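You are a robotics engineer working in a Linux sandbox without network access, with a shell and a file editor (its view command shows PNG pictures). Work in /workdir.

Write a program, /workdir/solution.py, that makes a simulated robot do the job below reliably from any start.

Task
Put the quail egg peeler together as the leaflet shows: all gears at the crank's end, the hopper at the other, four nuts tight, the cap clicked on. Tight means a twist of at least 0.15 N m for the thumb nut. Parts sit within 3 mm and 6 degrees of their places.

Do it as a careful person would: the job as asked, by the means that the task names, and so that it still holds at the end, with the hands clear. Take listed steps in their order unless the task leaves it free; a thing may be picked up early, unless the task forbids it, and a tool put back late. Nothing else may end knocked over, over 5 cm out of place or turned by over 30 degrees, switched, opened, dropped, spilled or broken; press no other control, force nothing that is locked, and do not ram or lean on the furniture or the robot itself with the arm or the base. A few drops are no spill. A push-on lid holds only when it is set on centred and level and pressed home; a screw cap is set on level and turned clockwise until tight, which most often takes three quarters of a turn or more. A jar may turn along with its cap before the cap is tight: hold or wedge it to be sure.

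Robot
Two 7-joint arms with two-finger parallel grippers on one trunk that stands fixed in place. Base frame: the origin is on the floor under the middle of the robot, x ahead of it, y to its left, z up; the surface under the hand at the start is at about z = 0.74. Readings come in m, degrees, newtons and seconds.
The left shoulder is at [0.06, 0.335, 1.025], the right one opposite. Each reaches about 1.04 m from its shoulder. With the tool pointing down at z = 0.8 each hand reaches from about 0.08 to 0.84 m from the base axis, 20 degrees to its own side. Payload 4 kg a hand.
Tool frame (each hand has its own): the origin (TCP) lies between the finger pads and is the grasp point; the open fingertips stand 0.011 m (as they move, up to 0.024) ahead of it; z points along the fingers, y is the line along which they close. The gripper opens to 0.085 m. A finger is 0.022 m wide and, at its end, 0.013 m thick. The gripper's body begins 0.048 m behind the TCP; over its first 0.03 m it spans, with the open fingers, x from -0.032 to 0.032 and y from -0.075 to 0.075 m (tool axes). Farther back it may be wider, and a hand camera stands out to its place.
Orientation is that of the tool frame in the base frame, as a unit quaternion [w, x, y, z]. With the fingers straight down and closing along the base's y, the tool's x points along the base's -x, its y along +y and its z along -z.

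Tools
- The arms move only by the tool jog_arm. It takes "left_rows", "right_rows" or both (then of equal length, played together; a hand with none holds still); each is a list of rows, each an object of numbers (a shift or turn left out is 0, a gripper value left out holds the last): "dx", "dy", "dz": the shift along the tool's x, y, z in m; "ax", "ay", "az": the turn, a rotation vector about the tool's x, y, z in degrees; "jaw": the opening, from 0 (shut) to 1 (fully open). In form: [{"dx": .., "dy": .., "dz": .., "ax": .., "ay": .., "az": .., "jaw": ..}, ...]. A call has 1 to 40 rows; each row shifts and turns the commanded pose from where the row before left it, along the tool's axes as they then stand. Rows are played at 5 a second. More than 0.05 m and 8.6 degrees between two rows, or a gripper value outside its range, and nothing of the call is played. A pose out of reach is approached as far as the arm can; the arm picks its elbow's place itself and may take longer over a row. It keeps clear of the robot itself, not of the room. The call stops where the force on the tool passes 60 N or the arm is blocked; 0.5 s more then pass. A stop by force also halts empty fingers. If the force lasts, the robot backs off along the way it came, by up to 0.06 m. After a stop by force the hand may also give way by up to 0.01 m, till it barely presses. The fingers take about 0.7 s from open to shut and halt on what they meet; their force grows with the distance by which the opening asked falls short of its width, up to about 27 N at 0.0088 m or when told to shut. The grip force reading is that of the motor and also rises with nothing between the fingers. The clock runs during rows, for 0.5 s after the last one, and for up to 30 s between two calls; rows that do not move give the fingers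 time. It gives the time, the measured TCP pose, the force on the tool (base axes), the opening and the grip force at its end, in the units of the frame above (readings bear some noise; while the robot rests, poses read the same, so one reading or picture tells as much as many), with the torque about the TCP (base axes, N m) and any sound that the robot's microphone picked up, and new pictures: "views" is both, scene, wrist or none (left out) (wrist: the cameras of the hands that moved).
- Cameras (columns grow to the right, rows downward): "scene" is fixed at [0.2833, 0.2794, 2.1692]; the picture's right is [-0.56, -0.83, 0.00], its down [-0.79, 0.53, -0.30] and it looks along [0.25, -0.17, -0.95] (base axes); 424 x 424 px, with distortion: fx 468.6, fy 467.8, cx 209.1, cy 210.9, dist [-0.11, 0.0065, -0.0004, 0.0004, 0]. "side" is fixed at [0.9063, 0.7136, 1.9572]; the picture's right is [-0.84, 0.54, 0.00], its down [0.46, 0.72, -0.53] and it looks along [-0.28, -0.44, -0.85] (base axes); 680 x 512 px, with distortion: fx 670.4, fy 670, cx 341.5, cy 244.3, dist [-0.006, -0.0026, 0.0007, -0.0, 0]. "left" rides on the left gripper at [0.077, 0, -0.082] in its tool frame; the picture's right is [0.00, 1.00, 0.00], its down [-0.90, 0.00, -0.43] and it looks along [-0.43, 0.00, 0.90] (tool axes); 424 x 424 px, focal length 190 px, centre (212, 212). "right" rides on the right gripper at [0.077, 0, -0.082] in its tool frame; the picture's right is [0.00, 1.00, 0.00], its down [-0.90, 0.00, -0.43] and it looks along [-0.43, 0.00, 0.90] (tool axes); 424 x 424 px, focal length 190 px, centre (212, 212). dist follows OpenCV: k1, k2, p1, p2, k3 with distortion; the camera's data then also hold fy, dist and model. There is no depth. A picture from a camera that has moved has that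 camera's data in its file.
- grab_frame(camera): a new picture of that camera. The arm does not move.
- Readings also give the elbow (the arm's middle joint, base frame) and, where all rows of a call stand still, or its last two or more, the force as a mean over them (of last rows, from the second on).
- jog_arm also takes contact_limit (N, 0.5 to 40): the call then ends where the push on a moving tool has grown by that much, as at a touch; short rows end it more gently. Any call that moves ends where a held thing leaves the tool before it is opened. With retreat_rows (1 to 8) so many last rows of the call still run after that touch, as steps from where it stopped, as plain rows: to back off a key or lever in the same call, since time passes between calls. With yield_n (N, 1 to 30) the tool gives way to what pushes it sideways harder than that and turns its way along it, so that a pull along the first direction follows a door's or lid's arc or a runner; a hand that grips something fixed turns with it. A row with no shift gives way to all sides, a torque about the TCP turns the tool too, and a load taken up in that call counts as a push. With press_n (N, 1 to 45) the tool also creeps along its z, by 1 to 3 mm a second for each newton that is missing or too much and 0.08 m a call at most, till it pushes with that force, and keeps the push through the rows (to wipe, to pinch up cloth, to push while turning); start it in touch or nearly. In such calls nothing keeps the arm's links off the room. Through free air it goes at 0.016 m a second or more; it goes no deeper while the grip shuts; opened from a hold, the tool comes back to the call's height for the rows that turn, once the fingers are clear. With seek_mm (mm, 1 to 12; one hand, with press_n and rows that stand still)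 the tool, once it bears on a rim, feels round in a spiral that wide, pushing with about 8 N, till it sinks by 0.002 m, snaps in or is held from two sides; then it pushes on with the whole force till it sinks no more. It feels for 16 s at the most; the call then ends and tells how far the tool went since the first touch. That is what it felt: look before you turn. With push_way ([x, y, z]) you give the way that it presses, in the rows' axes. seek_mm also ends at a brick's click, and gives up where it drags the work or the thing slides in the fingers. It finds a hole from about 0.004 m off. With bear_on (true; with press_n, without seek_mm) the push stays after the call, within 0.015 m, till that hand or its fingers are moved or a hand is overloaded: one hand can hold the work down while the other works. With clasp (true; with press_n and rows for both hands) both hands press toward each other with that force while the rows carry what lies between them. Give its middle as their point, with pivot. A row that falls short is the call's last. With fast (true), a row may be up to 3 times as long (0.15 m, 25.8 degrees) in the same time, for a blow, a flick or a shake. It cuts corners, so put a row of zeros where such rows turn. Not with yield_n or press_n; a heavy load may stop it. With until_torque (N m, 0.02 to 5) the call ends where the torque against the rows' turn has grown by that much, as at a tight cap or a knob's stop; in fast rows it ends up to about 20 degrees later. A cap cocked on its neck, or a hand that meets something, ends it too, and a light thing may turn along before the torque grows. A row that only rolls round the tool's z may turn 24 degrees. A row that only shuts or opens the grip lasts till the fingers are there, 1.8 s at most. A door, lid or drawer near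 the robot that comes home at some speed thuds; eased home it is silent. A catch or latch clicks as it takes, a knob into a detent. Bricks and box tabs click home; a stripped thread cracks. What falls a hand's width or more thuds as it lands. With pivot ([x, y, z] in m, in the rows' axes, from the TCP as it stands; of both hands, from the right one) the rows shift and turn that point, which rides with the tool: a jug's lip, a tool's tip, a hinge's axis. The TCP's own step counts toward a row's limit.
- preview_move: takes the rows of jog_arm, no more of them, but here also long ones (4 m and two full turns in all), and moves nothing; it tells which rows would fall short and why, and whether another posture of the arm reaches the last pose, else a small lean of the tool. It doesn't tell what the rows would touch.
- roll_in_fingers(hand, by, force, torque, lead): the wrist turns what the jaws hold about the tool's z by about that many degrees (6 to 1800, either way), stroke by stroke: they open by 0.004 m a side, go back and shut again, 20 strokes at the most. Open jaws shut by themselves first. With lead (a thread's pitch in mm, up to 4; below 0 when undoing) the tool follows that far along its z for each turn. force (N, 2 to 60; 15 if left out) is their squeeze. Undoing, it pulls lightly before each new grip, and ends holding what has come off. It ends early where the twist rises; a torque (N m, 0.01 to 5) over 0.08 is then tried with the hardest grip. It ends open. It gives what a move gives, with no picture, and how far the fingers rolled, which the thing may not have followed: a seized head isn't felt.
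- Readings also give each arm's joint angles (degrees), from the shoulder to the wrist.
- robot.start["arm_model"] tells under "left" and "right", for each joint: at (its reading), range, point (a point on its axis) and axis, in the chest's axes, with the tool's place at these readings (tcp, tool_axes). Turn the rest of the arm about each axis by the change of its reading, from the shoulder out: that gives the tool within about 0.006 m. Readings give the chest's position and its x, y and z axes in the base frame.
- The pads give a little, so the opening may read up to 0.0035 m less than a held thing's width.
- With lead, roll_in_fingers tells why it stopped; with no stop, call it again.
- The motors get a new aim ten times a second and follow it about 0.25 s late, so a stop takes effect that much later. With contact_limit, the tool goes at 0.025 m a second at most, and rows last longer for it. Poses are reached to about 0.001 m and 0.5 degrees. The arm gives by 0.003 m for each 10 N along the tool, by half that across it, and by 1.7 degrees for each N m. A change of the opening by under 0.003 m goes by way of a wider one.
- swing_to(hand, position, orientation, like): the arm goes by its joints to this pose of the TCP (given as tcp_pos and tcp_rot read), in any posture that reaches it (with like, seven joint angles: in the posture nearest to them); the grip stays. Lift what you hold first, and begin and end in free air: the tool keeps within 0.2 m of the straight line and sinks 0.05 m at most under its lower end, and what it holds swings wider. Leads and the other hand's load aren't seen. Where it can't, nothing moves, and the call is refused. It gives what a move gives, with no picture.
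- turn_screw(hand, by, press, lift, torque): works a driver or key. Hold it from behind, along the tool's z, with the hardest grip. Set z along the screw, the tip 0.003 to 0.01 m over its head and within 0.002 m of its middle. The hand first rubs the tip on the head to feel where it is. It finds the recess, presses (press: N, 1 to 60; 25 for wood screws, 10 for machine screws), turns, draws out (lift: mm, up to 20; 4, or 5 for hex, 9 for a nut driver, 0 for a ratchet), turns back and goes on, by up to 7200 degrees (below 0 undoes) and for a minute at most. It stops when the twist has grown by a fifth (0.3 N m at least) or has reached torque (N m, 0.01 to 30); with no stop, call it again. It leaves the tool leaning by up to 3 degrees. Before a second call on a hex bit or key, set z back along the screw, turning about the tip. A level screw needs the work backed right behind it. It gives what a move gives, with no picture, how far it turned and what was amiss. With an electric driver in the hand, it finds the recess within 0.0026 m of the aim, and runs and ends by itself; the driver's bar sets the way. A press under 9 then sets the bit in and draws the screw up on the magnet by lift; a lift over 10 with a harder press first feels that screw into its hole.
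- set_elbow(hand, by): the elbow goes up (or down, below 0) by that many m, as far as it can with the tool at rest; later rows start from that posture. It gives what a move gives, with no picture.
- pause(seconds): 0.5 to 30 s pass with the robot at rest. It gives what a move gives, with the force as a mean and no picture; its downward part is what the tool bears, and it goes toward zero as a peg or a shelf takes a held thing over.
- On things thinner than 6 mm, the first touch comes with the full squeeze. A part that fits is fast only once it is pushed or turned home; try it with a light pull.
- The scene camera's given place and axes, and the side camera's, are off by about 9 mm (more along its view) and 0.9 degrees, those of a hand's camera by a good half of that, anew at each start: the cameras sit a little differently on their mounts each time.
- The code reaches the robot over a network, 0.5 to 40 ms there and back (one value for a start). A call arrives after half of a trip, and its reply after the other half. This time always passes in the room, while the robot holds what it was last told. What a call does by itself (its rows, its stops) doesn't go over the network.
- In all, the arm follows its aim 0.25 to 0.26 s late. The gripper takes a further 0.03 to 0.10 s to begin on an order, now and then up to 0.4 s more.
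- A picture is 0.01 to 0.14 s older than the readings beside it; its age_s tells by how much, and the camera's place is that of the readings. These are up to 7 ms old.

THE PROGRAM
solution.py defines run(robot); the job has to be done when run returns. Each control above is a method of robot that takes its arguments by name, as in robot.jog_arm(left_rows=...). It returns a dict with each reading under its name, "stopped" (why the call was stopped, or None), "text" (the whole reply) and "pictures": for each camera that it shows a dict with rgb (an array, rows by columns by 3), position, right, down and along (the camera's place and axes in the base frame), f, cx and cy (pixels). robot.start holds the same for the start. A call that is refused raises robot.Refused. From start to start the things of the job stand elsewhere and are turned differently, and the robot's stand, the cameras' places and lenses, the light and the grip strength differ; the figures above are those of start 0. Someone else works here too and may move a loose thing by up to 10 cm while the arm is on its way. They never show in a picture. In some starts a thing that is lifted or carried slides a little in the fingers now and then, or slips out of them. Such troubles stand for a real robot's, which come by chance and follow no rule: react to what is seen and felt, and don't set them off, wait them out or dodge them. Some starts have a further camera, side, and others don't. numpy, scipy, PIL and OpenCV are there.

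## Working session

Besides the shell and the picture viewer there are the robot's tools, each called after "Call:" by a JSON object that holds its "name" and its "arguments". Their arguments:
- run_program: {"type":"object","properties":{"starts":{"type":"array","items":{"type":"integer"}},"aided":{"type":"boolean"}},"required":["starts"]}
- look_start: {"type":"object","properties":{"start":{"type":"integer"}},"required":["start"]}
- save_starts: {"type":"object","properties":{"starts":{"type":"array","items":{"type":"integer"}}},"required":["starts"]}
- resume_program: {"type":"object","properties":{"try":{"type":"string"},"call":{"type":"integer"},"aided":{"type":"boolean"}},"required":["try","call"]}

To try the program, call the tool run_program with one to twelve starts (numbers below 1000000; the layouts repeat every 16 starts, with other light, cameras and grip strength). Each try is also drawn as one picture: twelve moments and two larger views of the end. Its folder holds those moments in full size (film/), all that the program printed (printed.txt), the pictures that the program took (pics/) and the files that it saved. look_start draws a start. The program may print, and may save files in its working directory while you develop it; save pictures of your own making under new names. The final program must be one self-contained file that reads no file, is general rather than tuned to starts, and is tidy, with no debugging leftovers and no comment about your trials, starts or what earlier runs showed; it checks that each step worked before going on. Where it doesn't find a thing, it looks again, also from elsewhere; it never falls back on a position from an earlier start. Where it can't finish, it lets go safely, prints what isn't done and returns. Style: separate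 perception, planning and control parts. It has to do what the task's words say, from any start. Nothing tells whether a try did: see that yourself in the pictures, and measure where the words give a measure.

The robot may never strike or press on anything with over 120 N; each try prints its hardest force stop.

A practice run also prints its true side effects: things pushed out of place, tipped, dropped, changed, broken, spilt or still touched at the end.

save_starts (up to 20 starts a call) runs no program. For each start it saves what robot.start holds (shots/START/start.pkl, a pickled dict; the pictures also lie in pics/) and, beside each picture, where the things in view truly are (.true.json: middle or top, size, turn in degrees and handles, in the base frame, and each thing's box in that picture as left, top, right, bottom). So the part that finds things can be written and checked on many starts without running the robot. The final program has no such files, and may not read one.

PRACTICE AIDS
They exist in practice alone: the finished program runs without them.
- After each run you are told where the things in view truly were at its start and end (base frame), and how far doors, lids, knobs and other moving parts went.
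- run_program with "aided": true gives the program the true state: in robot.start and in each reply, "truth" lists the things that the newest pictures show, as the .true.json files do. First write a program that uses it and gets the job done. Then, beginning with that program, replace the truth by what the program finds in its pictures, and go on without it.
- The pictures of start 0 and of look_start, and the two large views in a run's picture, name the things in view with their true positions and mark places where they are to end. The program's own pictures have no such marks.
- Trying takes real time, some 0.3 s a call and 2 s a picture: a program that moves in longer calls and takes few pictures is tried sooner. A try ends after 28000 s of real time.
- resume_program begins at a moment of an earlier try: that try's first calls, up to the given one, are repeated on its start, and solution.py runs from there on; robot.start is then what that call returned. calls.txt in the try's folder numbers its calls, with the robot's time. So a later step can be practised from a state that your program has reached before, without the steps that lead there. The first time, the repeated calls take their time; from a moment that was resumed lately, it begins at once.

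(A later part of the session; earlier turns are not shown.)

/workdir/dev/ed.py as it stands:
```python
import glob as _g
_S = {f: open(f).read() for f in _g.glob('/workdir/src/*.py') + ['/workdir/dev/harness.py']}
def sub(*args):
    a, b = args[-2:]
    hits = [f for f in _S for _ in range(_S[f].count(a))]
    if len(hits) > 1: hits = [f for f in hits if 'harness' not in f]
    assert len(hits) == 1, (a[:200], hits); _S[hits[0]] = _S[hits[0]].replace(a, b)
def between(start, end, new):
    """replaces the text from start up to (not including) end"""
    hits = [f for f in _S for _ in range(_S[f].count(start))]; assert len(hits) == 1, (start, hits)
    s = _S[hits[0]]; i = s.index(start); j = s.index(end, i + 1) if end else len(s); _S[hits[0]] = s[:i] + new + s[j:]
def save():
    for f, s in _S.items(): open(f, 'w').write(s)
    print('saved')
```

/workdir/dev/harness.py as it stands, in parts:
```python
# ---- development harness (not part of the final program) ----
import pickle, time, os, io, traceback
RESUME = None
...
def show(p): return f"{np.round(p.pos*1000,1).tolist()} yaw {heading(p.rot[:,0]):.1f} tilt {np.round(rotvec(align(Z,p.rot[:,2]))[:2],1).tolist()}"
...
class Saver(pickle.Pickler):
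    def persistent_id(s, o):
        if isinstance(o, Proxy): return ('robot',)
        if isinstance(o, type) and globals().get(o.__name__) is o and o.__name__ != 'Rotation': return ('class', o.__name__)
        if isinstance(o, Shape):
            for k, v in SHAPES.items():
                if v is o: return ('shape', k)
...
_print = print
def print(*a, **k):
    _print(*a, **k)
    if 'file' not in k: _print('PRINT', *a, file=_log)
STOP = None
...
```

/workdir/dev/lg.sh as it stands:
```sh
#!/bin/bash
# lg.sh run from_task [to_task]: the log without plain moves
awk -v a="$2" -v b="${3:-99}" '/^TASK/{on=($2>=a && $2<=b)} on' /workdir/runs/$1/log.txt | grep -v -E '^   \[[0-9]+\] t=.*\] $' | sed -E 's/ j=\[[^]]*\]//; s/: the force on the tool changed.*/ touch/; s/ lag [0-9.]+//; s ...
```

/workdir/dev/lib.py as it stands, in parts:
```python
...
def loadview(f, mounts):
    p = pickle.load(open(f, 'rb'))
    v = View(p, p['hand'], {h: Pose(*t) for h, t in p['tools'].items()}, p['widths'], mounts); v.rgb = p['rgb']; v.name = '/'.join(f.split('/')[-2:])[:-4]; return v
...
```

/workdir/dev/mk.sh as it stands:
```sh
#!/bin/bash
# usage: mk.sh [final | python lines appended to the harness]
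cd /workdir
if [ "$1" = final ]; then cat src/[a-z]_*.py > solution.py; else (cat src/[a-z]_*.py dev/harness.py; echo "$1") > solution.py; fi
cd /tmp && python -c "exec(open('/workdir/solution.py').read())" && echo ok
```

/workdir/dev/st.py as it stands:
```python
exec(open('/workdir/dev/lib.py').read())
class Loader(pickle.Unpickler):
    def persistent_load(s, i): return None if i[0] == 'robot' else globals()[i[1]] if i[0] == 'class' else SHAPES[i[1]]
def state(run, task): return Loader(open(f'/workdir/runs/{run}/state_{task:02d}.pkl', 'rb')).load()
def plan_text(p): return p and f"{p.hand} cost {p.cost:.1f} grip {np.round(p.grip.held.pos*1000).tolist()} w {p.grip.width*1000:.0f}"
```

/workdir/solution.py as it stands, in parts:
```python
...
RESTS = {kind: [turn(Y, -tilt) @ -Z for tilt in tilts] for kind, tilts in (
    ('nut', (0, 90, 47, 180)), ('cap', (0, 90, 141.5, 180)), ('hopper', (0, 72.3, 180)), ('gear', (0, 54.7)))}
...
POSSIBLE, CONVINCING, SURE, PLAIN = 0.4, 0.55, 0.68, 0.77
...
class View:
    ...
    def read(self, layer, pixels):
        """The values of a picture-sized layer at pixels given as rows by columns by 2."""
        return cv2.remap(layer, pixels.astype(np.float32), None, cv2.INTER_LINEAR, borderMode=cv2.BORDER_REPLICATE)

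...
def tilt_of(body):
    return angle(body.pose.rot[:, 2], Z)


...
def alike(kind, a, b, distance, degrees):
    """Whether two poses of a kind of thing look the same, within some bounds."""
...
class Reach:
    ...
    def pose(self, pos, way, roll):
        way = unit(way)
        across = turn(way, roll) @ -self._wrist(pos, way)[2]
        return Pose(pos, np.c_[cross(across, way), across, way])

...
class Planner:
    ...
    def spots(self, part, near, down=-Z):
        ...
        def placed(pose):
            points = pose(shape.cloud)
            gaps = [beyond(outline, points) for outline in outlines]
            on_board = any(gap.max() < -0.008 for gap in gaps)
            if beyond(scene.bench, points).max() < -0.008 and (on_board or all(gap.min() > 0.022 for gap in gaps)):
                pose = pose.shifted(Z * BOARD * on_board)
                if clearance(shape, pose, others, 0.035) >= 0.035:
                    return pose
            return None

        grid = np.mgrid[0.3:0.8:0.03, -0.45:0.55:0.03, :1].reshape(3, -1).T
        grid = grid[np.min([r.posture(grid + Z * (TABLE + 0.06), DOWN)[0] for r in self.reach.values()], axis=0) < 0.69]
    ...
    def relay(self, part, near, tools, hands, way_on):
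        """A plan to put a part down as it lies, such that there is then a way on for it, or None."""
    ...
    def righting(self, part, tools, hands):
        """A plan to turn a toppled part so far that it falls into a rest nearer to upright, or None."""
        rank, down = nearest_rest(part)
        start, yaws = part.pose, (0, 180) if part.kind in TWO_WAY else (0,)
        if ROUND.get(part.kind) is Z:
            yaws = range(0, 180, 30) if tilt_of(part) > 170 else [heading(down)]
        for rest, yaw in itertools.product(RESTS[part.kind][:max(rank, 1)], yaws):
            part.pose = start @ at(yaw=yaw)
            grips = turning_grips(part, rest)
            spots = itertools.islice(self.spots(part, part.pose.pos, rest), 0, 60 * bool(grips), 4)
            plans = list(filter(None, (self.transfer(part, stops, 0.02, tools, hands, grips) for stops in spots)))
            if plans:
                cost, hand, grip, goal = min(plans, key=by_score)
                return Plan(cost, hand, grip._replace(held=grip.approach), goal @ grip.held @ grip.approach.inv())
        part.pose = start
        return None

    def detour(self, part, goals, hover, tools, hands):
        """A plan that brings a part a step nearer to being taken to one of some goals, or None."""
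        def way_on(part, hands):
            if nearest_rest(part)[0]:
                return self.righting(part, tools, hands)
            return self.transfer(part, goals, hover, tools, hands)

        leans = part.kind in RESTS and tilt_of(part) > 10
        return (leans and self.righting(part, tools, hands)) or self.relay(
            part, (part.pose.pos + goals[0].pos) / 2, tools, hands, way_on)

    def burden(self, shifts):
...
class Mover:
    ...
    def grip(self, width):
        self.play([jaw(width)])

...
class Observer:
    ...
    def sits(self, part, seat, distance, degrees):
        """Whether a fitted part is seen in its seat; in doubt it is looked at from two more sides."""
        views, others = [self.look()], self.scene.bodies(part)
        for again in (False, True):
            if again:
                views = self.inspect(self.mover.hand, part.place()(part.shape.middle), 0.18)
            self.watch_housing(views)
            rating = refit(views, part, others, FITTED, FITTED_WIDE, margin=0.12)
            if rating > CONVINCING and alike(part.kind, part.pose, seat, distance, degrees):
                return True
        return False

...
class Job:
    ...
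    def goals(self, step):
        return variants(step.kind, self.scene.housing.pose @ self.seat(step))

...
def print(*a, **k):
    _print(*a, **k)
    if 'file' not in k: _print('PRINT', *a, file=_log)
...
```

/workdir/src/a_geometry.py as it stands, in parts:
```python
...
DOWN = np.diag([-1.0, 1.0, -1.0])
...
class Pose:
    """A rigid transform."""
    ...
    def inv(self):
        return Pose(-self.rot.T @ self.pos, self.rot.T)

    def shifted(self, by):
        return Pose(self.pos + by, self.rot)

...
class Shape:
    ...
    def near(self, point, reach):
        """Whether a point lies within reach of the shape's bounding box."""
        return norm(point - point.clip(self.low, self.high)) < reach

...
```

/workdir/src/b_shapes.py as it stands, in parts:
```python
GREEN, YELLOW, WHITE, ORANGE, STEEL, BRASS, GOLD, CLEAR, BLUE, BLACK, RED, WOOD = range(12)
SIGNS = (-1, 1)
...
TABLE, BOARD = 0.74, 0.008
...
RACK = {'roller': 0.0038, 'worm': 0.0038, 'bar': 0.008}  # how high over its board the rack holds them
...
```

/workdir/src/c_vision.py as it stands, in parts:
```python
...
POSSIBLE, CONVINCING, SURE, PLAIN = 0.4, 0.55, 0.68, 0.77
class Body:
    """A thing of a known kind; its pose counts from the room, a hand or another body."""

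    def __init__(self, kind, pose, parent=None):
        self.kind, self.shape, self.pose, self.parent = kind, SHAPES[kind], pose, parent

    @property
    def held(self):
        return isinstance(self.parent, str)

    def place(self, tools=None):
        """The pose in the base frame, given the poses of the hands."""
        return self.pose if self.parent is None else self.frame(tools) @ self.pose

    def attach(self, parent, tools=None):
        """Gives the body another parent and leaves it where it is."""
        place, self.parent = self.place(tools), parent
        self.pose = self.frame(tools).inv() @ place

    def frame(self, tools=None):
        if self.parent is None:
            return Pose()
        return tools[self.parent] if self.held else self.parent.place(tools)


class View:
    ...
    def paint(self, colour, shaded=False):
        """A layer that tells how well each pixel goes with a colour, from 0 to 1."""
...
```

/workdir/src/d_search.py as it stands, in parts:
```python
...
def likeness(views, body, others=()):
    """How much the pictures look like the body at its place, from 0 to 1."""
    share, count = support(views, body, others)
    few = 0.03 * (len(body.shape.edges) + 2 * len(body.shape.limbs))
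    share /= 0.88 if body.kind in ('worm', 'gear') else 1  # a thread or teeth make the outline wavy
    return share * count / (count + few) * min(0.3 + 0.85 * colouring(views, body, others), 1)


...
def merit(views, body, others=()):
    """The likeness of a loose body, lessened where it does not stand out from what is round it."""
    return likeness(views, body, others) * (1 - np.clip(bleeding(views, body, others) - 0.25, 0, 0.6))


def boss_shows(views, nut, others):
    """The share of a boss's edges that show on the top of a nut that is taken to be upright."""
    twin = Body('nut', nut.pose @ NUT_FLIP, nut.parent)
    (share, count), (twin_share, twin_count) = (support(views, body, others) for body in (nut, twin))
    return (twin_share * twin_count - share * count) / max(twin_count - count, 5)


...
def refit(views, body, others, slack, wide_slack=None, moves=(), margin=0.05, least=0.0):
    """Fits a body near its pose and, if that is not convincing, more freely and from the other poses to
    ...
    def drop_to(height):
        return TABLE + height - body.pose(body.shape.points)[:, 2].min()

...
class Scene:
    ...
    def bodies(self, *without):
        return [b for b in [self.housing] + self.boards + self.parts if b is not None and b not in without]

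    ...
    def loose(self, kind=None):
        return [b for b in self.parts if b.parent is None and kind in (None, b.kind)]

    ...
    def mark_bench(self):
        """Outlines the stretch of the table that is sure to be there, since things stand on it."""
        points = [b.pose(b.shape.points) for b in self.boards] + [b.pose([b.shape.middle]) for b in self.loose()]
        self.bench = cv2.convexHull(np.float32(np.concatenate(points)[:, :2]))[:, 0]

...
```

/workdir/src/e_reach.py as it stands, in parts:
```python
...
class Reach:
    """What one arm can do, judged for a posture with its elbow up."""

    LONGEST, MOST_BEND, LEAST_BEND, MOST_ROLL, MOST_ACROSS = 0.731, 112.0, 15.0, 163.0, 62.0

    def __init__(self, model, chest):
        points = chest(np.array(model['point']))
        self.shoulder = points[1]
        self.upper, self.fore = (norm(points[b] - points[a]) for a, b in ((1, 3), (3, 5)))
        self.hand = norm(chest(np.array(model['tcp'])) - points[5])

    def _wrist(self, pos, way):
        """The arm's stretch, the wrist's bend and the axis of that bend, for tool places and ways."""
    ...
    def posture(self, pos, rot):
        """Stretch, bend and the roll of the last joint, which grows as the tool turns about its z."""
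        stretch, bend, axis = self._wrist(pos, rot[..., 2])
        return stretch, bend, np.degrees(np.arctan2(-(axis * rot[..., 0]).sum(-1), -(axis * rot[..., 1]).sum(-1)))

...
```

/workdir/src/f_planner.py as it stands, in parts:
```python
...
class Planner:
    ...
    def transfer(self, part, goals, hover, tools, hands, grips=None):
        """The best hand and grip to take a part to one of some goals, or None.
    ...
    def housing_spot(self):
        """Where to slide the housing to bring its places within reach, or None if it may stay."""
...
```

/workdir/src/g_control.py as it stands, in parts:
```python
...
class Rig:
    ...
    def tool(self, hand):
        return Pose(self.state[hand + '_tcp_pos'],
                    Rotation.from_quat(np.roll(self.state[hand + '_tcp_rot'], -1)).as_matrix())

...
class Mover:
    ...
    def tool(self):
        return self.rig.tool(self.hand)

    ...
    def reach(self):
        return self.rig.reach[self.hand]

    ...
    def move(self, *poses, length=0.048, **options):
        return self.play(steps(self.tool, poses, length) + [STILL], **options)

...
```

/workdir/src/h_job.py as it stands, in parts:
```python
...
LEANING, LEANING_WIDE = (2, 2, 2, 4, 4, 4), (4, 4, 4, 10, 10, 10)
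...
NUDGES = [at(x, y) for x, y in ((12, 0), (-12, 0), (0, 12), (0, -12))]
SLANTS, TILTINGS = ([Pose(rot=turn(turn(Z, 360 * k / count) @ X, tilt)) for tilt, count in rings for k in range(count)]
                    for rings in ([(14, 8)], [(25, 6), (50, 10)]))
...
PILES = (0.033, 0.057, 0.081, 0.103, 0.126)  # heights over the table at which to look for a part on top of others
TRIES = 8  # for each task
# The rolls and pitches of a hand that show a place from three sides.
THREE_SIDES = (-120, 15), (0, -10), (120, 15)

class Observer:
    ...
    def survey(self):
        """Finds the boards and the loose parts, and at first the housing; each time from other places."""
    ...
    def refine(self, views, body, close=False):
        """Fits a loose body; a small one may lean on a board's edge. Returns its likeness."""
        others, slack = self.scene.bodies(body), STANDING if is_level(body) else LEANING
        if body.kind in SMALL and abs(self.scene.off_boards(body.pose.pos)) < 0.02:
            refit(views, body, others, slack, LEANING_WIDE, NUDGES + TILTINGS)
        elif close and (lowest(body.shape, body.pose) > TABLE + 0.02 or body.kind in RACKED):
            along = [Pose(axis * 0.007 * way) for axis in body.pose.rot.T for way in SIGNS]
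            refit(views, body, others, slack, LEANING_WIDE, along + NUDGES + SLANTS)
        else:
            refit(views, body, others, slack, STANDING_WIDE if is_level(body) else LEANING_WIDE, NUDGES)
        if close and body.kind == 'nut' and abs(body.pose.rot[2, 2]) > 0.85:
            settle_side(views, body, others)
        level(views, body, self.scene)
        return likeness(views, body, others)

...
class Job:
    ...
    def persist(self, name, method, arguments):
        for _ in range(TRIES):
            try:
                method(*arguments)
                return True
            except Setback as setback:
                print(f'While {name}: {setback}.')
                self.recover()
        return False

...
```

```bash
cd /workdir; head -3 runs/026_start99/log.txt | cut -c1-150; head -3 runs/027_start107/log.txt | cut -c1-150; grep -E "^TASK|^END" runs/026_start99/log.txt | cut -c1-90; W=200 dev/lg.sh 026_start99 2 4 | grep -E "PRINT|assign|righting|relay|make_out|TASK|feel" | head -60
```

```text
drops []
TASK 0 finding the parts () after call 0 t=0 wall 02:15:54
   [1] t=437.9 20 r [341.4, -530.5, 1028.5] w=19.7 F=[0.2, 0.1, 0.8] Tz=-0.01 j=[-44, 7, -9, 102, 1, 71, -60] 
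drops []
TASK 0 finding the parts () after call 0 t=0 wall 03:24:12
   [1] t=456.5 19 r [339.9, -530.5, 1033.6] w=28.1 F=[0.0, 0.1, 0.0] Tz=-0.04 j=[-2, 6, 37, 103, -4, 71, -54] 
TASK 0 finding the parts () after call 0 t=0 wall 02:15:54
TASK 1 bringing the housing within reach () after call 104 t=882 wall 02:26:21
TASK 2 fitting the basket (0,) after call 104 t=882 wall 02:26:21
TASK 3 fitting the plate (1,) after call 121 t=918 wall 02:27:05
TASK 4 fitting the plate (2,) after call 222 t=1331 wall 02:37:42
TASK 5 fitting the roller (3,) after call 297 t=1561 wall 02:42:20
TASK 6 fitting the roller (4,) after call 315 t=1592 wall 02:42:57
TASK 7 fitting the worm (5,) after call 332 t=1619 wall 02:43:32
TASK 8 fitting the bar (6,) after call 349 t=1645 wall 02:44:06
TASK 9 fitting the bar (7,) after call 366 t=1673 wall 02:44:40
TASK 10 fitting the nut (8,) after call 383 t=1701 wall 02:45:18
TASK 11 running a nut down (8,) after call 400 t=1729 wall 02:45:58
TASK 12 fitting the nut (9,) after call 410 t=1796 wall 02:47:18
TASK 13 tightening a nut (9,) after call 428 t=1839 wall 02:48:31
TASK 14 tightening a nut (8,) after call 444 t=1942 wall 02:51:51
TASK 15 tightening a nut (9,) after call 454 t=1987 wall 02:53:15
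TASK 16 fitting the nut (10,) after call 460 t=2007 wall 02:53:48
TASK 17 running a nut down (10,) after call 478 t=2038 wall 02:54:34
TASK 18 fitting the nut (11,) after call 489 t=2111 wall 02:56:48
TASK 19 tightening a nut (11,) after call 507 t=2138 wall 02:57:31
TASK 20 tightening a nut (10,) after call 523 t=2242 wall 03:01:04
TASK 21 tightening a nut (11,) after call 532 t=2280 wall 03:02:04
TASK 22 fitting the hood (12,) after call 538 t=2300 wall 03:02:32
TASK 23 fitting the hopper (13,) after call 555 t=2333 wall 03:03:12
TASK 24 fitting the gear (14,) after call 572 t=2359 wall 03:03:43
TASK 25 fitting the crank (15,) after call 639 t=2560 wall 03:16:00
TASK 26 fitting the cap (16,) after call 656 t=2590 wall 03:16:28
TASK 27 checking the peeler () after call 678 t=2624 wall 03:17:11
END t=2641 wall 03:17:24
TASK 2 fitting the basket (0,) after call 104 t=882 wall 02:26:21
  assignment [493.1,271.8,760.6] yaw 91.1 tilt [8.0,-9.6] left cost 1.7 grip [0,0,32.0] tilt 0 skew 0
  feel: False off [-0.3,-0.8,0.3] 
  feel: True off [0.2,0.7,2.8] [-0.7,0.2,9.8] yaw -179.8 tilt [0,-0.1]
TASK 3 fitting the plate (1,) after call 121 t=918 wall 02:27:05
  make_out plate near [426.0,87.0] [749.9,171.4,746.0] yaw 26.9 tilt [-80.2,-40.7] true-fit [0,1.2,0] yaw 27.0 tilt 90
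  assignment [749.9,171.4,746.0] yaw 26.9 tilt [-80.2,-40.7] None
  righting [749.9,171.4,746.0] yaw 26.9 tilt [-80.2,-40.7] left cost 21.9 grip [-5.0,-17.0,33.0] tilt 90 skew 0 -> [543.0,270.0,799.5] yaw -161.7 tilt [0,-90.0] world tilts 39 51
  feel: True off [-6.5,-2.4,10.5] 
PRINT While fitting the plate: the fingers met something before they were round the plate.
  make_out plate near [735.0,201.0] [749.9,171.3,746.0] yaw 26.8 tilt [-80.3,-40.6] true-fit [0,1.3,0] yaw 27.0 tilt 90
  make_out plate near [529.0,-160.0] NONE
  make_out plate near [542.0,6.0] NONE
  make_out plate near [599.0,68.0] NONE
  make_out cap near [517.0,285.0] [518.2,284.9,748.0] yaw -0.0 tilt [0,0] 
  make_out plate near [545.0,88.0] [561.0,1.6,771.1] yaw 0.1 tilt [0,-24.7] true-fit [0.8,1.4,-0.1] yaw -180.0 tilt 25
  assignment [561.0,1.6,771.1] yaw 0.1 tilt [0,-24.7] left cost 8.2 grip [-27.0,0,67.0] tilt 0 skew 0
  feel: False off [-0.2,-0.5,0.3] 
  feel: True off [0.6,-0.3,3.5] [85.4,0.8,10.6] yaw 90.1 tilt [0.1,-0.1]
TASK 4 fitting the plate (2,) after call 222 t=1331 wall 02:37:42
  assignment [749.0,170.4,746.3] yaw 27.0 tilt [-80.2,-40.9] None
  righting [749.0,170.4,746.3] yaw 27.0 tilt [-80.2,-40.9] right cost 25.5 grip [-3.0,-18.0,33.0] tilt 90 skew 0 -> [657.0,90.0,791.5] yaw 2.6 tilt [0,90.0] world tilts 33 57
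  feel: False off [1.0,-0.3,0.4] 
  feel: True off [0.3,0,4.8] [-3.8,110.5,51.1] yaw 121.2 tilt [-89.8,0.5]
  make_out plate near [690.0,90.0] [656.4,89.5,791.5] yaw 87.4 tilt [1.0,90.0] true-fit [0.6,1.9,-0.5] yaw 180.0 tilt 90
  assignment [656.4,89.5,791.5] yaw 87.4 tilt [1.0,90.0] None
  righting [656.4,89.5,791.5] yaw 87.4 tilt [1.0,90.0] None -> 
  righting [660.0,123.0,791.5] yaw -90.0 tilt [90.0,0] right cost 8.0 grip [-47.0,0,51.0] tilt 39 skew 0 -> [690.0,120.0,740.0] yaw 90.0 tilt [0,0] world tilts 51 39
  relay left cost 3.0 grip [-52.0,0,36.0] tilt 105 skew 0 -> [660.0,123.0,791.5] yaw -90.0 tilt [90.0,0]
  feel: False off [0.2,-0.1,0.5] 
  feel: True off [0.4,0.2,3.4] [-36.0,113.4,50.7] yaw 77.7 tilt [0.2,90.0]
  make_out plate near [660.0,90.0] [660.4,121.0,791.5] yaw 3.0 tilt [90.0,-0.5] true-fit [0.8,1.0,-0.5] yaw 94.0 tilt 90
  assignment [660.4,121.0,791.5] yaw 3.0 tilt [90.0,-0.5] right cost 25.1 grip [-37.0,0,69.0] tilt 32 skew 0
  righting [660.4,121.0,791.5] yaw 3.0 tilt [90.0,-0.5] right cost 10.0 grip [-47.0,0,51.0] tilt 39 skew 0 -> [690.0,120.0,740.0] yaw 90.0 tilt [0,0] world tilts 51 39
  feel: False off [0.3,-0.4,-0.3] 
  feel: True off [0.3,-0.6,4.8] [-32.4,143.9,-0.5] yaw 179.9 tilt [0,0.1]
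  make_out plate near [690.0,120.0] [690.0,118.0,740.0] yaw 89.4 tilt [0,0] true-fit [0,1.0,0] yaw 90.0 tilt 0
  assignment [690.0,118.0,740.0] yaw 89.4 tilt [0,0] left cost 0.8 grip [0,0,67.0] tilt 0 skew 0
  feel: False off [-0.5,-0.6,0.4] 
  feel: True off [0.1,-0.1,38.4] [-84.9,0.3,45.4] yaw -90.1 tilt [0.1,0]
  feel: True off [0.5,-0.4,2.8] [-85.0,-0.1,9.8] yaw -90.1 tilt [-0.1,0]
```

```bash
cd /workdir; W=180 dev/lg.sh 026_start99 24 24 | grep -v -E "^     [0-9]|search" | head -70; grep -n -B8 "met something before they were round the plate" runs/026_start99/log.txt | cut -c1-200
```

```text
TASK 24 fitting the gear (14,) after call 572 t=2359 wall 03:03:43
  assignment [598.8,245.3,748.0] yaw -114.1 tilt [50.6,-20.7] None
  righting [598.8,245.3,748.0] yaw -112.2 tilt [50.6,-20.7] left cost 11.2 grip [-18.0,0,51.0] tilt 51 skew 0 -> [690.0,360.0,748.5] yaw -75.0 tilt [2.9,0.8] world tilts 4 48
   [574] picture v177
  refit gear 0.85 n=94 [599.0,244.3,746.3] yaw -112.3 tilt [49.1,-20.0] moved [0.3,-0.6,-1.2] [-1.5,0.7,0] true-fit [0.2,1.5,1.3] yaw -53.0 tilt 127
  refine gear 0.84 [599.6,245.0,748.3] yaw -112.6 tilt [50.6,-20.9] true-fit [-0.1,1.1,-0.2] yaw -53.0 tilt 127
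   [576] t=2399.5 8 l [587.8,213.9,811.4] w=34.2 F=[0.9,0.2,1.2] Tz=0.0 stopped in row 4 (left hand) touch
  feel: True off [0.1,-2.2,18.8] 
PRINT While fitting the gear: the fingers met something before they were round the gear.
   [579] picture v178
   [581] picture v179
   [583] picture v180
  refit gear 0.78 n=263 [599.6,245.1,747.2] yaw -129.0 tilt [49.7,-20.6] moved [0,0,-0.2] [1.0,3.5,-2.6] true-fit [-0.1,0.8,0.6] yaw -53.0 tilt 127
  refine gear 0.78 [599.7,245.3,748.0] yaw -129.1 tilt [50.6,-20.7] true-fit [-0.3,0.8,0.1] yaw -53.0 tilt 127
  refit gear 0.45 n=28 [595.1,136.1,749.5] yaw 0.1 tilt [0.1,-0.4] moved [-1.4,12.5,0] [0,0,0] true-fit [-2.9,91.9,-11.5] yaw -53.0 tilt 127
  refine gear 0.46 [594.9,135.6,748.7] yaw 0.1 tilt [0,0] true-fit [-2.9,92.4,-10.7] yaw -53.0 tilt 127
  refit gear 0.52 n=232 [596.7,231.8,742.1] yaw -0.8 tilt [21.2,-15.3] moved [-1.2,-4.0,0.2] [26.2,-11.4,4.6] true-fit [1.5,4.8,-1.6] yaw -53.0 tilt 127
  refine gear 0.52 [596.1,231.1,744.2] yaw -0.8 tilt [21.2,-15.3] true-fit [2.1,5.4,-3.8] yaw -53.0 tilt 127
  make_out gear near [592.0,227.0] [599.7,245.3,748.0] yaw -129.1 tilt [50.6,-20.7] true-fit [-0.3,0.8,0.1] yaw -53.0 tilt 127
  assignment [599.7,245.3,748.0] yaw -129.1 tilt [50.6,-20.7] None
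  righting [599.7,245.3,748.0] yaw -112.3 tilt [50.6,-20.7] left cost 15.0 grip [-18.0,0,51.0] tilt 51 skew 0 -> [690.0,360.0,748.5] yaw -75.0 tilt [2.9,0.8] world tilts 4 48
   [585] picture v181
  refit gear 0.86 n=93 [599.1,244.3,746.3] yaw -112.4 tilt [49.3,-20.2] moved [-0.4,-0.6,-1.3] [-1.3,0.6,0] true-fit [0.2,1.5,1.4] yaw -53.0 tilt 127
  refine gear 0.83 [599.7,245.0,748.3] yaw -112.6 tilt [50.5,-20.9] true-fit [-0.2,1.1,-0.2] yaw -53.0 tilt 127
  feel: False off [0.2,-0.1,-0.7] 
   [591] t=2465.6 14 l [686.4,375.2,801.2] w=19.7 F=[-0.3,-0.2,0.4] Tz=0.0 stopped in row 13 (left hand) touch
  feel: True off [0,1.0,5.6] [-274.6,144.9,9.6] yaw 15.5 tilt [-1.0,3.0]
   [595] picture v182
   [597] picture v183
   [599] picture v184
  refit gear 0.77 n=231 [689.1,359.9,746.6] yaw 1.6 tilt [0.4,0.3] moved [0,0,-0.1] [0,0,0.1] true-fit [0.8,1.3,1.4] yaw -29.0 tilt 180
  refine gear 0.74 [689.2,359.5,748.0] yaw -2.3 tilt [0,0] true-fit [0.8,1.5,0] yaw -29.0 tilt 180
  refit gear 0.51 n=265 [701.4,376.0,755.8] yaw -130.2 tilt [45.4,-33.8] moved [0,0.1,0] [0.7,-0.2,0.4] true-fit [0.5,1.1,3.0] yaw -29.0 tilt 180
  refine gear 0.49 [701.0,375.1,756.3] yaw -130.7 tilt [43.5,-33.2] true-fit [0.9,1.4,1.8] yaw -29.0 tilt 180
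  refit gear 0.45 n=93 [779.2,74.1,749.6] yaw -0.4 tilt [-0.4,-1.1] moved [-0.4,-0.2,0] [0,0,0] true-fit [-88.7,286.7,-1.6] yaw -29.0 tilt 180
  refine gear 0.45 [778.3,74.2,749.3] yaw -0.4 tilt [0,0] true-fit [-88.3,286.8,-1.3] yaw -29.0 tilt 180
  make_out gear near [690.0,359.0] [689.2,359.5,748.0] yaw -2.3 tilt [0,0] true-fit [0.8,1.5,0] yaw -29.0 tilt 180
  assignment [689.2,359.5,748.0] yaw -2.3 tilt [0,0] left cost 0.0 grip [0,0,55.0] tilt 0 skew 0
   [601] picture v185
  refit gear 0.77 n=82 [689.4,359.3,748.0] yaw -2.3 tilt [0,0] moved [0.3,-0.2,0] [0,0,0] true-fit [0.6,1.7,0] yaw -29.0 tilt 180
  refine gear 0.77 [689.4,359.3,748.0] yaw -2.3 tilt [0,0] true-fit [0.6,1.7,0] yaw -29.0 tilt 180
  feel: False off [0.1,0.7,0.3] 
   [607] picture v186
  refit gear 0.75 n=51 in hand moved [-1.4,-0.6,-0.5] [-0.4,-4.6,-0.2] true-fit [0.2,0.6,-0.7] yaw -72.0 tilt 180
  watch_housing True [  0.78 248.4 ] [545.5,87.1,740.0] yaw -90.4 tilt [-0.1,0] true-fit [-0.4,1.8,0] yaw -90.0 tilt 0
   [609] picture v187
  refit gear 0.72 n=50 in hand moved [0,-0.2,-0.1] [0,0,0] true-fit [-0.5,0.5,-0.6] yaw -73.0 tilt 176
  watch_housing True [  0.8 462.8] [545.7,87.1,740.0] yaw -90.4 tilt [0,0] true-fit [-0.5,1.9,0] yaw -90.0 tilt 0
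   [613] t=2511.9 40 l [546.0,-35.0,927.9] w=19.8 F=[-0.1,1.6,0.7] Tz=0.0 stopped in row 4 (left hand) touch
  feel: True off [0.2,0,75.7] [123.8,0.2,132.7] yaw 45.4 tilt [0,0.2]
   [614] t=2522.8 2 l [545.8,-35.0,855.7] w=19.2 F=[0.5,0.1,0.6] Tz=0.01 the left tool went since the first touch: [-0.0002,0.0002,-0.0723] | stopped in row 2 (left hand): it sank 
   [617] picture v188
  watch_housing True [  0.82 230.4 ] [545.6,87.4,739.9] yaw -90.3 tilt [0,0] true-fit [-0.5,1.6,0] yaw -90.0 tilt 0
  refit gear 0.55 n=76 [123.0,0.1,59.9] yaw 45.0 tilt [0,0] moved [0.1,-0.2,-0.1] [0,0,0] true-fit [0,0.6,0.1] yaw -75.0 tilt 180
   [619] picture v189
   [621] picture v190
  watch_housing True [  0.74 266.4 ] [546.0,87.5,740.1] yaw -90.2 tilt [-0.1,0] true-fit [-0.9,1.5,-0.1] yaw -90.0 tilt 0
  refit gear 0.54 n=143 [123.4,-0.5,59.5] yaw 45.0 tilt [0,0] moved [0.4,-0.6,-0.4] [0.1,0,0] true-fit [0,0.9,0.3] yaw -75.0 tilt 180
PRINT While fitting the gear: the gear does not sit in its place.
  assignment [545.0,-35.9,799.7] yaw -45.2 tilt [-0.1,-0.1] left cost 0.0 grip [0,0,55.0] tilt 0 skew 0
   [623] picture v191
  refit gear 0.74 n=74 [544.5,-37.0,799.7] yaw -45.2 tilt [-0.1,-0.1] moved [-0.5,-1.1,0] [0,0,0] true-fit [0.5,2.0,0.3] yaw -75.0 tilt 180
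  refine gear 0.75 [544.3,-37.3,799.0] yaw -45.2 tilt [0,0] true-fit [0.7,2.3,1.0] yaw -75.0 tilt 180
  feel: False off [0.5,-0.3,-0.3] 
   [629] picture v192
  refit gear 0.78 n=48 in hand moved [-0.3,0.3,-0.6] [0,-0.1,0] true-fit [0.8,1.9,0.2] yaw -74.0 tilt 180
  watch_housing True [  0.71 135.8 ] [545.6,87.1,740.0] yaw -90.2 tilt [0,0] true-fit [-0.5,1.8,0] yaw -90.0 tilt 0
   [631] picture v193
  refit gear 0.78 n=48 in hand moved [0.2,0.2,-0.5] [0,-0.1,0] true-fit [0.8,2.3,0.5] yaw -75.0 tilt 180
  watch_housing True [  0.7 253. ] [545.4,87.3,739.9] yaw -90.2 tilt [0,0] true-fit [-0.4,1.7,0.1] yaw -90.0 tilt 0
426-   [134] t=990.2 23 l [694.2, 179.7, 814.0] w=80.4 F=[0.1, -0.2, 0.1] Tz=0.04 j=[50, 54, 38, 92, 6, 17, -64] 
427-   [135] picture v060 lag 1.4
428-  refit plate 0.84 n=111 [749.6, 171.1, 746.8] yaw 26.9 tilt [-80.0, -40.6] moved [-0.3, -0.3, 0.9] [0.6, -0.4, 0.0] true-fit [0.3, 1.5, -0.9] yaw 27.0 tilt 90 0.1s
429-  refine plate 0.80 [749.8, 171.2, 746.0] yaw 27.0 tilt [-80.2, -40.9] true-fit [0.2, 1.4, -0.0] yaw 27.0 tilt 90 0s
430-   [136] t=991.5 3 l [716.7, 191.4, 782.1] w=80.4 F=[-0.1, 0.0, -0.3] Tz=0.01 j=[46, 59, 37, 89, 6, 14, -64] 
431-   [137] t=993.2 8 l [723.8, 195.9, 773.8] w=80.4 F=[1.8, 0.9, 0.3] Tz=0.02 j=[44, 60, 36, 88, 6, 15, -63] stopped in row 6 (left hand): the force on the tool changed by as much as was asked; the 
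432-  feel: True off [-6.5, -2.4, 10.5] 
433-   [138] t=995.1 7 l [701.4, 183.2, 835.0] w=80.4 F=[0.1, 0.1, -0.2] Tz=0.0 j=[49, 53, 38, 91, 6, 20, -62] 
434:PRINT While fitting the plate: the fingers met something before they were round the plate.
```

```bash
cd /workdir; cat > /tmp/e8.py <<'EOF'
exec(open('/workdir/dev/ed.py').read())
sub("if rating > CONVINCING and alike(part.kind, part.pose, seat, distance, degrees):", "if rating > CONVINCING - 0.07 * again and alike(part.kind, part.pose, seat, distance, degrees):")
sub("""        part.pose = start
        return None

    def detour""", """        return None

    def detour""")
sub("""        leans = part.kind in RESTS and tilt_of(part) > 10
        return (leans and self.righting(part, tools, hands)) or self.relay(
            part, (part.pose.pos + goals[0].pos) / 2, tools, hands, way_on)
""", """        start = part.pose
        plan = self.righting(part, tools, hands) if part.kind in RESTS and tilt_of(part) > 10 else None
        plan = plan or self.relay(part, (start.pos + goals[0].pos) / 2, tools, hands, way_on)
        if not plan:
            part.pose = start
        return plan
""")
sub('''        """A plan to turn a toppled part so far that it falls into a rest nearer to upright, or None."""
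''', '''        """A plan to turn a toppled part so far that it falls into a rest nearer to upright, or None.
        The part's pose is changed for an equal one that suits the grip."""
''')
save()
EOF
python /tmp/e8.py; dev/mk.sh final; awk 'length>120{print FILENAME":"FNR": "length}' src/*.py | wc -l; awk 'length>120{print FNR": "$0}' src/*.py; python - <<'EOF'
import ast,re,collections
s=open('/workdir/solution.py').read(); t=ast.parse(s)
names=set()
for n in ast.walk(t):
    if isinstance(n,(ast.FunctionDef,ast.ClassDef)): names.add(n.name)
    if isinstance(n,ast.Name) and isinstance(n.ctx,ast.Store): names.add(n.id)
    if isinstance(n,ast.Attribute) and isinstance(n.ctx,ast.Store): names.add(n.attr)
    if isinstance(n,ast.arg): names.add(n.arg)
print([n for n in names if len(re.findall(r'\b'+n+r'\b',s))<2])
for f in ast.walk(t):
    if isinstance(f,ast.FunctionDef):
        st={n.id for n in ast.walk(f) if isinstance(n,ast.Name) and isinstance(n.ctx,ast.Store)}|{a.arg for a in f.args.args}
        ld={n.id for n in ast.walk(f) if isinstance(n,ast.Name) and isinstance(n.ctx,ast.Load)}
        if st-ld-{'_','self'}: print(f.name,st-ld-{'_','self'})
EOF
```

```text
saved
ok
11
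111:                 layer = np.maximum(layer, 0.8 * (self.image.min(2) > 225)) * cv2.dilate(self.paint(GOLD), np.ones((15, 15)))
136:         drops = [drop_to(h) for h in [BOARD + RACK.get(body.kind, 0), BOARD] * int(edge < 0.01) + [0] * int(edge > -0.01)]
250:             if inside.mean() > 0.12 or (other.kind == body.kind and alike(body.kind, body.pose, other.place(), 0.015, 181)):
46:         able = (across < self.MOST_ACROSS) & (stretch < self.LONGEST) & (bend < self.MOST_BEND) & (bend > self.LEAST_BEND)
106:         if other.near(there(shape.middle), shape.radius + limit) and shape.near(there.inv()(other.middle), other.radius + limit):
137:                 grips.append(grip._replace(held=goal.inv() @ tool, cost=grip.cost + 2 * share ** 2 + (drop / 0.002) ** 2))
228:         plans = [[self.transfer(part, goals, hover, tools, hands) for part in parts] for goals in goal_sets[:len(parts)]]
337:             return np.array([(np.maximum(r.posture(points, DOWN)[0] - easy, 0) / scale) ** 2 for r in self.reach.values()])
141:         return sorted((f for f in found if f[0] > POSSIBLE and allowed(f[1].pose(f[1].shape.middle))), key=by_score, reverse=True)
166:             rated = [(merit(views, p, others), sum(likeness([v], p, others) > POSSIBLE for v in views) > 1, p) for p in parts]
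346:         mover.move(end.shifted((end.pos - mover.tool.pos) * [0.6, 0.6, 0]), length=0.008)  # the arm gives under the drag
['__matmul__', '__call__', '__len__']
```

```bash
cd /workdir; cat > /tmp/e9.py <<'EOF'
exec(open('/workdir/dev/ed.py').read())
sub("""                layer = np.maximum(layer, 0.8 * (self.image.min(2) > 225)) * cv2.dilate(self.paint(GOLD), np.ones((15, 15)))
""", """                layer = np.maximum(layer, 0.8 * (self.image.min(2) > 225))
                layer = layer * cv2.dilate(self.paint(GOLD), np.ones((15, 15)))
""")
sub("""        drops = [drop_to(h) for h in [BOARD + RACK.get(body.kind, 0), BOARD] * int(edge < 0.01) + [0] * int(edge > -0.01)]
""", """        grounds = [BOARD + RACK.get(body.kind, 0), BOARD] if edge < 0.01 else []
        drops = [drop_to(height) for height in grounds + ([0] if edge > -0.01 else [])]
""")
sub("""            if inside.mean() > 0.12 or (other.kind == body.kind and alike(body.kind, body.pose, other.place(), 0.015, 181)):
""", """            twin = other.kind == body.kind and alike(body.kind, body.pose, other.place(), 0.015, 181)
            if inside.mean() > 0.12 or twin:
""")
sub("""        able = (across < self.MOST_ACROSS) & (stretch < self.LONGEST) & (bend < self.MOST_BEND) & (bend > self.LEAST_BEND)
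        return np.where(able & (np.abs(roll) < self.MOST_ROLL) & (stretch > 0.29), cost, np.inf)
""", """        able = (across < self.MOST_ACROSS) & (stretch > self.SHORTEST) & (stretch < self.LONGEST)
        able &= (bend > self.LEAST_BEND) & (bend < self.MOST_BEND) & (np.abs(roll) < self.MOST_ROLL)
        return np.where(able, cost, np.inf)
""")
sub("""    LONGEST, MOST_BEND, LEAST_BEND, MOST_ROLL, MOST_ACROSS = 0.731, 112.0, 15.0, 163.0, 62.0
""", """    SHORTEST, LONGEST = 0.29, 0.731  # from the shoulder to the wrist
    LEAST_BEND, MOST_BEND, MOST_ROLL, MOST_ACROSS = 15.0, 112.0, 163.0, 62.0
""")
sub("""        if other.near(there(shape.middle), shape.radius + limit) and shape.near(there.inv()(other.middle), other.radius + limit):
""", """        if (other.near(there(shape.middle), shape.radius + limit)
                and shape.near(there.inv()(other.middle), other.radius + limit)):
""")
sub("""                grips.append(grip._replace(held=goal.inv() @ tool, cost=grip.cost + 2 * share ** 2 + (drop / 0.002) ** 2))
""", """                cost = grip.cost + 2 * share ** 2 + (drop / 0.002) ** 2
                grips.append(grip._replace(held=goal.inv() @ tool, cost=cost))
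""")
sub("""        plans = [[self.transfer(part, goals, hover, tools, hands) for part in parts] for goals in goal_sets[:len(parts)]]
""", """        plans = [[self.transfer(part, goals, hover, tools, hands) for part in parts]
                 for goals in goal_sets[:len(parts)]]
""")
sub("""            return np.array([(np.maximum(r.posture(points, DOWN)[0] - easy, 0) / scale) ** 2 for r in self.reach.values()])
""", """            stretches = np.array([reach.posture(points, DOWN)[0] for reach in self.reach.values()])
            return (np.maximum(stretches - easy, 0) / scale) ** 2
""")
sub("""        return sorted((f for f in found if f[0] > POSSIBLE and allowed(f[1].pose(f[1].shape.middle))), key=by_score, reverse=True)
""", """        found = [(rating, part) for rating, part in found if rating > POSSIBLE and allowed(part.centre)]
        return sorted(found, key=by_score, reverse=True)
""")
sub("""            rated = [(merit(views, p, others), sum(likeness([v], p, others) > POSSIBLE for v in views) > 1, p) for p in parts]
""", """            rated = [(merit(views, part, others), confirmed(views, part, others), part) for part in parts]
""")
sub('''def boss_shows(views''', '''def confirmed(views, body, others):
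    """Whether at least two views show the body, each on its own."""
    return sum(likeness([view], body, others) > POSSIBLE for view in views) >= 2


def boss_shows(views''')
sub("""        mover.move(end.shifted((end.pos - mover.tool.pos) * [0.6, 0.6, 0]), length=0.008)  # the arm gives under the drag
""", """        short = (end.pos - mover.tool.pos) * [1, 1, 0]  # the arm gives under the drag
        mover.move(end.shifted(0.6 * short), length=0.008)
""")
sub('''    def place(self, tools=None):''', '''    @property
    def centre(self):
        """The middle of the body, counted like its pose."""
        return self.pose(self.shape.middle)

    def place(self, tools=None):''')
import re
for f in _S:
    if 'harness' not in f: _S[f] = re.sub(r'\b(\w+)\.pose\(\1\.shape\.middle\)', r'\1.centre', _S[f])
sub("points = [b.pose(b.shape.points) for b in self.boards] + [b.pose([b.shape.middle]) for b in self.loose()]", "points = [b.pose(b.shape.points) for b in self.boards] + [[b.centre] for b in self.loose()]")
sub("""            except Setback as setback:
                print(f'While {name}: {setback}.')
""", """            except MISHAPS as setback:
                print(f'While {name}: {setback}.')
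""")
sub("""            except Setback as setback:
                print(f'While clearing""", """            except MISHAPS as setback:
                print(f'While clearing""")
sub("TRIES = 8  # for each task\n", "TRIES = 8  # for each task\nMISHAPS = Setback, ValueError, IndexError  # a fit or a plan that has nothing to go on fails like a step\n")
sub("        if isinstance(o, Proxy): return ('robot',)\n", "        if isinstance(o, Proxy): return ('robot',)\n")
sub("def print(*a, **k):\n", "def print(*a, **k):\n    if 'file' not in k and sys.exc_info()[0] not in (None, Setback): _print(traceback.format_exc(), file=_log)\n")
sub("import pickle, time, os, io, traceback", "import pickle, time, os, io, sys, traceback")
save()
EOF
python /tmp/e9.py; dev/mk.sh final; awk 'length>120{print FNR": "$0}' src/*.py; grep -n "\.centre" src/*.py | cut -c1-150; sed -n 1,30p src/h_job.py
```

```text
saved
ok
src/c_vision.py:31:        return self.centre
src/c_vision.py:56:        self.focal, self.centre = picture['f'], np.array([picture['cx'], picture['cy']]) - 0.5
src/c_vision.py:70:        return local[..., :2] / depth[..., None] * self.focal + self.centre, depth
src/c_vision.py:73:        flat = (np.asarray(pixels, float) - self.centre) / self.focal
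src/c_vision.py:193:        pixels = local[:, :2] / local[:, 2:] * self.view.focal + self.view.centre
src/c_vision.py:237:                body.pose = body.pose.turned(spin, body.centre).shifted(move[:3])
src/d_search.py:131:    others, free, middle = scene.bodies(), body.pose, body.centre
src/d_search.py:350:        points = [b.pose(b.shape.points) for b in self.boards] + [[b.centre] for b in self.loose()]
src/h_job.py:142:        found = [(rating, part) for rating, part in found if rating > POSSIBLE and allowed(part.centre)]
src/h_job.py:149:            spot = part.centre
src/h_job.py:172:            spot, radius = part.centre, 0.035
src/h_job.py:365:                self.forget(part, part.centre)
src/h_job.py:378:        part.pose = part.pose.shifted(Y * (middle - part.centre)[1])
src/h_job.py:436:                self.forget(part, part.centre)


# =============================================================================
# The job
# =============================================================================

# How far a body may shift (mm) and turn (degrees) in a fit: at first, and if that does not convince.
STANDING, STANDING_WIDE = (3, 3, 0.3, 0.05, 0.05, 2), (8, 8, 0.3, 0.05, 0.05, 6)
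HELD, HELD_WIDE = (1.5, 0.3, 1, 0.2, 0.7, 0.3), (3, 0.4, 2.5, 1, 5, 3)
FITTED, FITTED_WIDE = (1, 1, 0.6, 0.5, 0.5, 0.5), (4, 4, 4, 4, 4, 4)
LEANING, LEANING_WIDE = (2, 2, 2, 4, 4, 4), (4, 4, 4, 10, 10, 10)
# The moves that lead to the poses from which a fit begins anew.
SLIDES = ([at(x, 0, z) for x, z in ((7, 0), (-7, 0), (0, 8), (0, 15))]
          + [Pose(rot=turn(Y, t * way)) for t in (12, 26, 45) for way in SIGNS])
NUDGES = [at(x, y) for x, y in ((12, 0), (-12, 0), (0, 12), (0, -12))]
SLANTS, TILTINGS = ([Pose(rot=turn(turn(Z, 360 * k / count) @ X, tilt)) for tilt, count in rings for k in range(count)]
                    for rings in ([(14, 8)], [(25, 6), (50, 10)]))
# The parts that go on a pin or into a ring, how far above their seats some parts are when they are
# first felt, and how loosely some lie till they are held down.
BORED = ('nut', 'hopper', 'gear', 'crank', 'cap')
STOPS_SHORT = {'worm': 0.008, 'cap': 0.0065}
LOOSE_FITS = {'bar': (0.004, 14), 'crank': (0.0035, 8), 'cap': (0.004, 14)}
# The kinds of parts, the plainest to see first.
KINDS = ('basket', 'roller', 'hood', 'plate', 'worm', 'bar', 'hopper', 'gear', 'crank', 'nut', 'cap')
SMALL, RACKED = ('nut', 'cap'), ('plate', 'roller', 'worm', 'bar')
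PILES = (0.033, 0.057, 0.081, 0.103, 0.126)  # heights over the table at which to look for a part on top of others
TRIES = 8  # for each task
MISHAPS = Setback, ValueError, IndexError  # a fit or a plan that has nothing to go on fails like a step
# The rolls and pitches of a hand that show a place from three sides.
THREE_SIDES = (-120, 15), (0, -10), (120, 15)
```

```bash
cd /workdir; sed -i '31s/return self.centre/return self.pose(self.shape.middle)/' src/c_vision.py; sed -n 26,33p src/c_vision.py
cat > dev/t48.py <<'EOF'
# offline survey on the recorded views of a run
exec(open('/workdir/dev/st.py').read())
run=sys.argv[1]; J=state(run,0); files=iter(sorted(glob.glob(f'/workdir/runs/{run}/v*.pkl')))
def inspect(hand,target,distance,stances=((-90,0),(90,0))): return [loadview(next(files),J.rig.mounts) for _ in stances]
J.observer.inspect=inspect; t0=time.time(); J.observer.survey()
for b in J.scene.bodies(): print(b.kind,show(b.pose))
print(time.time()-t0, J.planner.housing_spot())
EOF
export OMP_NUM_THREADS=1; (timeout 550 python dev/t48.py 024_start81 > /tmp/o1 2>&1 &  (timeout 550 python dev/t43.py 101:7:80:worm:1; python dev/t42.py a ) > /tmp/o2 2>&1; wait); cat /tmp/o1 /tmp/o2
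```

```text
        return isinstance(self.parent, str)

    @property
    def centre(self):
        """The middle of the body, counted like its pose."""
        return self.pose(self.shape.middle)

    def place(self, tools=None):
housing [609.8, -20.45, 739.44] yaw 88.18 tilt [0.06, 0.02]
board [573.74, -284.04, 740.0] yaw 1.76 tilt [-0.0, -0.0]
board [571.93, 285.08, 740.0] yaw -2.57 tilt [-0.0, 0.0]
basket [529.79, 296.47, 748.0] yaw 104.40 tilt [0.0, 0.0]
roller [617.46, -283.46, 766.0] yaw -88.29 tilt [0.0, 0.0]
roller [571.48, -284.91, 766.0] yaw -88.18 tilt [0.0, 0.0]
hood [673.89, 322.88, 748.0] yaw -92.59 tilt [0.0, -0.0]
plate [717.18, -218.51, 748.0] yaw 91.70 tilt [-0.0, -0.0]
plate [720.84, -342.56, 748.0] yaw 91.49 tilt [-0.0, -0.0]
worm [663.4, -282.14, 766.0] yaw -88.07 tilt [0.0, 0.0]
bar [525.81, -286.38, 756.0] yaw 91.75 tilt [-0.0, 0.0]
bar [481.88, -287.63, 756.0] yaw 91.75 tilt [0.0, 0.0]
hopper [683.09, 191.62, 748.0] yaw -3.26 tilt [0.0, -0.0]
gear [571.98, 166.56, 748.0] yaw 1.55 tilt [0.0, -0.0]
crank [385.0, 371.93, 748.0] yaw -13.42 tilt [0.0, 0.0]
nut [433.95, -217.91, 748.0] yaw -0.69 tilt [0.0, 0.0]
nut [433.22, -258.94, 748.0] yaw -1.35 tilt [0.0, 0.0]
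nut [410.9, -308.56, 748.0] yaw 1.02 tilt [0.0, 0.0]
cap [411.79, 73.48, 740.0] yaw 2.59 tilt [0.0, 0.0]
69.82577133178711 None
     0.59 [576.08, 48.59, 804.26] yaw -61.80 tilt [0.0, 0.0]
     0.58 [565.31, 57.11, 825.97] yaw -60.75 tilt [0.0, 0.0]
     0.51 [559.46, 60.46, 831.62] yaw -55.91 tilt [9.95, 6.73]
     0.64 [568.58, 58.97, 810.78] yaw -64.67 tilt [-13.81, -6.54]
025_start101 worm False 1 False [([0.568, 0.062, 0.807], -66.0, 100)] 81s
 | [662.0, -23.0, 751.0] rest 2 left cost 13.3 grip [-4.0, 14.0, 33.0] w 66 tilts 7 3 | [510.0, 450.0, 754.0] rest 2 left cost 25.5 grip [-3.0, -18.0, 33.0] w 66 tilts 33 57 | [690.0, 120.0, 792.0] rest 1 right cost 7.6 grip [-49.0, 0.0, 49.0] w 12 tilts 39 51 | [690.0, 120.0, 773.0] rest 0 DIRECT left cost 2.6 grip [0.0, 0.0, 67.0] w 12 42s
 | [716.0, 14.0, 751.0] rest 2 right cost 17.4 grip [-4.0, 15.0, 33.0] w 66 tilts 23 63 | [570.0, 420.0, 800.0] rest 1 left cost 10.6 grip [-48.0, 0.0, 50.0] w 12 tilts 45 45 | [600.0, 450.0, 781.0] rest 0 DIRECT left cost 2.3 grip [0.0, 0.0, 67.0] w 12 10s
 | [687.0, -125.0, 774.0] rest 0 DIRECT right cost 33.5 grip [53.0, 0.0, 18.0] w 20 1s
```

```bash
cd /workdir; awk '/^TASK 1 /{exit} {print}' runs/024_start81/log.txt | grep -E "make_out|^      nut|PRINT" | cut -c1-150; cat > /tmp/e10.py <<'EOF'
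exec(open('/workdir/dev/ed.py').read())
sub("""            along = [Pose(axis * 0.007 * way) for axis in body.pose.rot.T for way in SIGNS]
            refit(views, body, others, slack, LEANING_WIDE, along + NUDGES + SLANTS)
""", """            refit(views, body, others, slack, LEANING_WIDE, NUDGES + SLANTS)
            along = [Pose(axis * 0.007 * way) for axis in body.pose.rot.T for way in SIGNS]
            refit(views, body, others, slack, LEANING_WIDE, along)
""")
save()
EOF
python /tmp/e10.py; OMP_NUM_THREADS=1 python dev/t43.py 101:7:80:worm:1
```

```text
      nut [433.9, -217.9, 748.0] yaw -0.7 tilt [0.0, 0.0]
      nut [433.2, -258.9, 748.0] yaw -1.3 tilt [0.0, 0.0]
      nut [446.4, -427.9, 754.0] yaw -0.8 tilt [161.2, 80.1]
      nut [410.9, -308.6, 748.0] yaw 1.0 tilt [0.0, 0.0]
saved
     0.59 [576.06, 48.51, 804.34] yaw -61.74 tilt [0.0, 0.0]
     0.61 [567.98, 57.57, 815.87] yaw -62.88 tilt [0.0, 0.0]
     0.54 [559.23, 60.86, 831.21] yaw -56.00 tilt [9.34, 6.3]
     0.83 [567.24, 64.37, 806.21] yaw -65.71 tilt [-14.8, -6.68]
025_start101 worm True 1 ([568.0, 62.0, 807.0], '[567.24, 64.37, 806.21] yaw -65.71 tilt [-14.8, -6.68]') [([0.568, 0.062, 0.807], -66.0, 100)] 72s
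      plan right cost 10.2 grip [36.0, -0.0, 21.0] w 22
```

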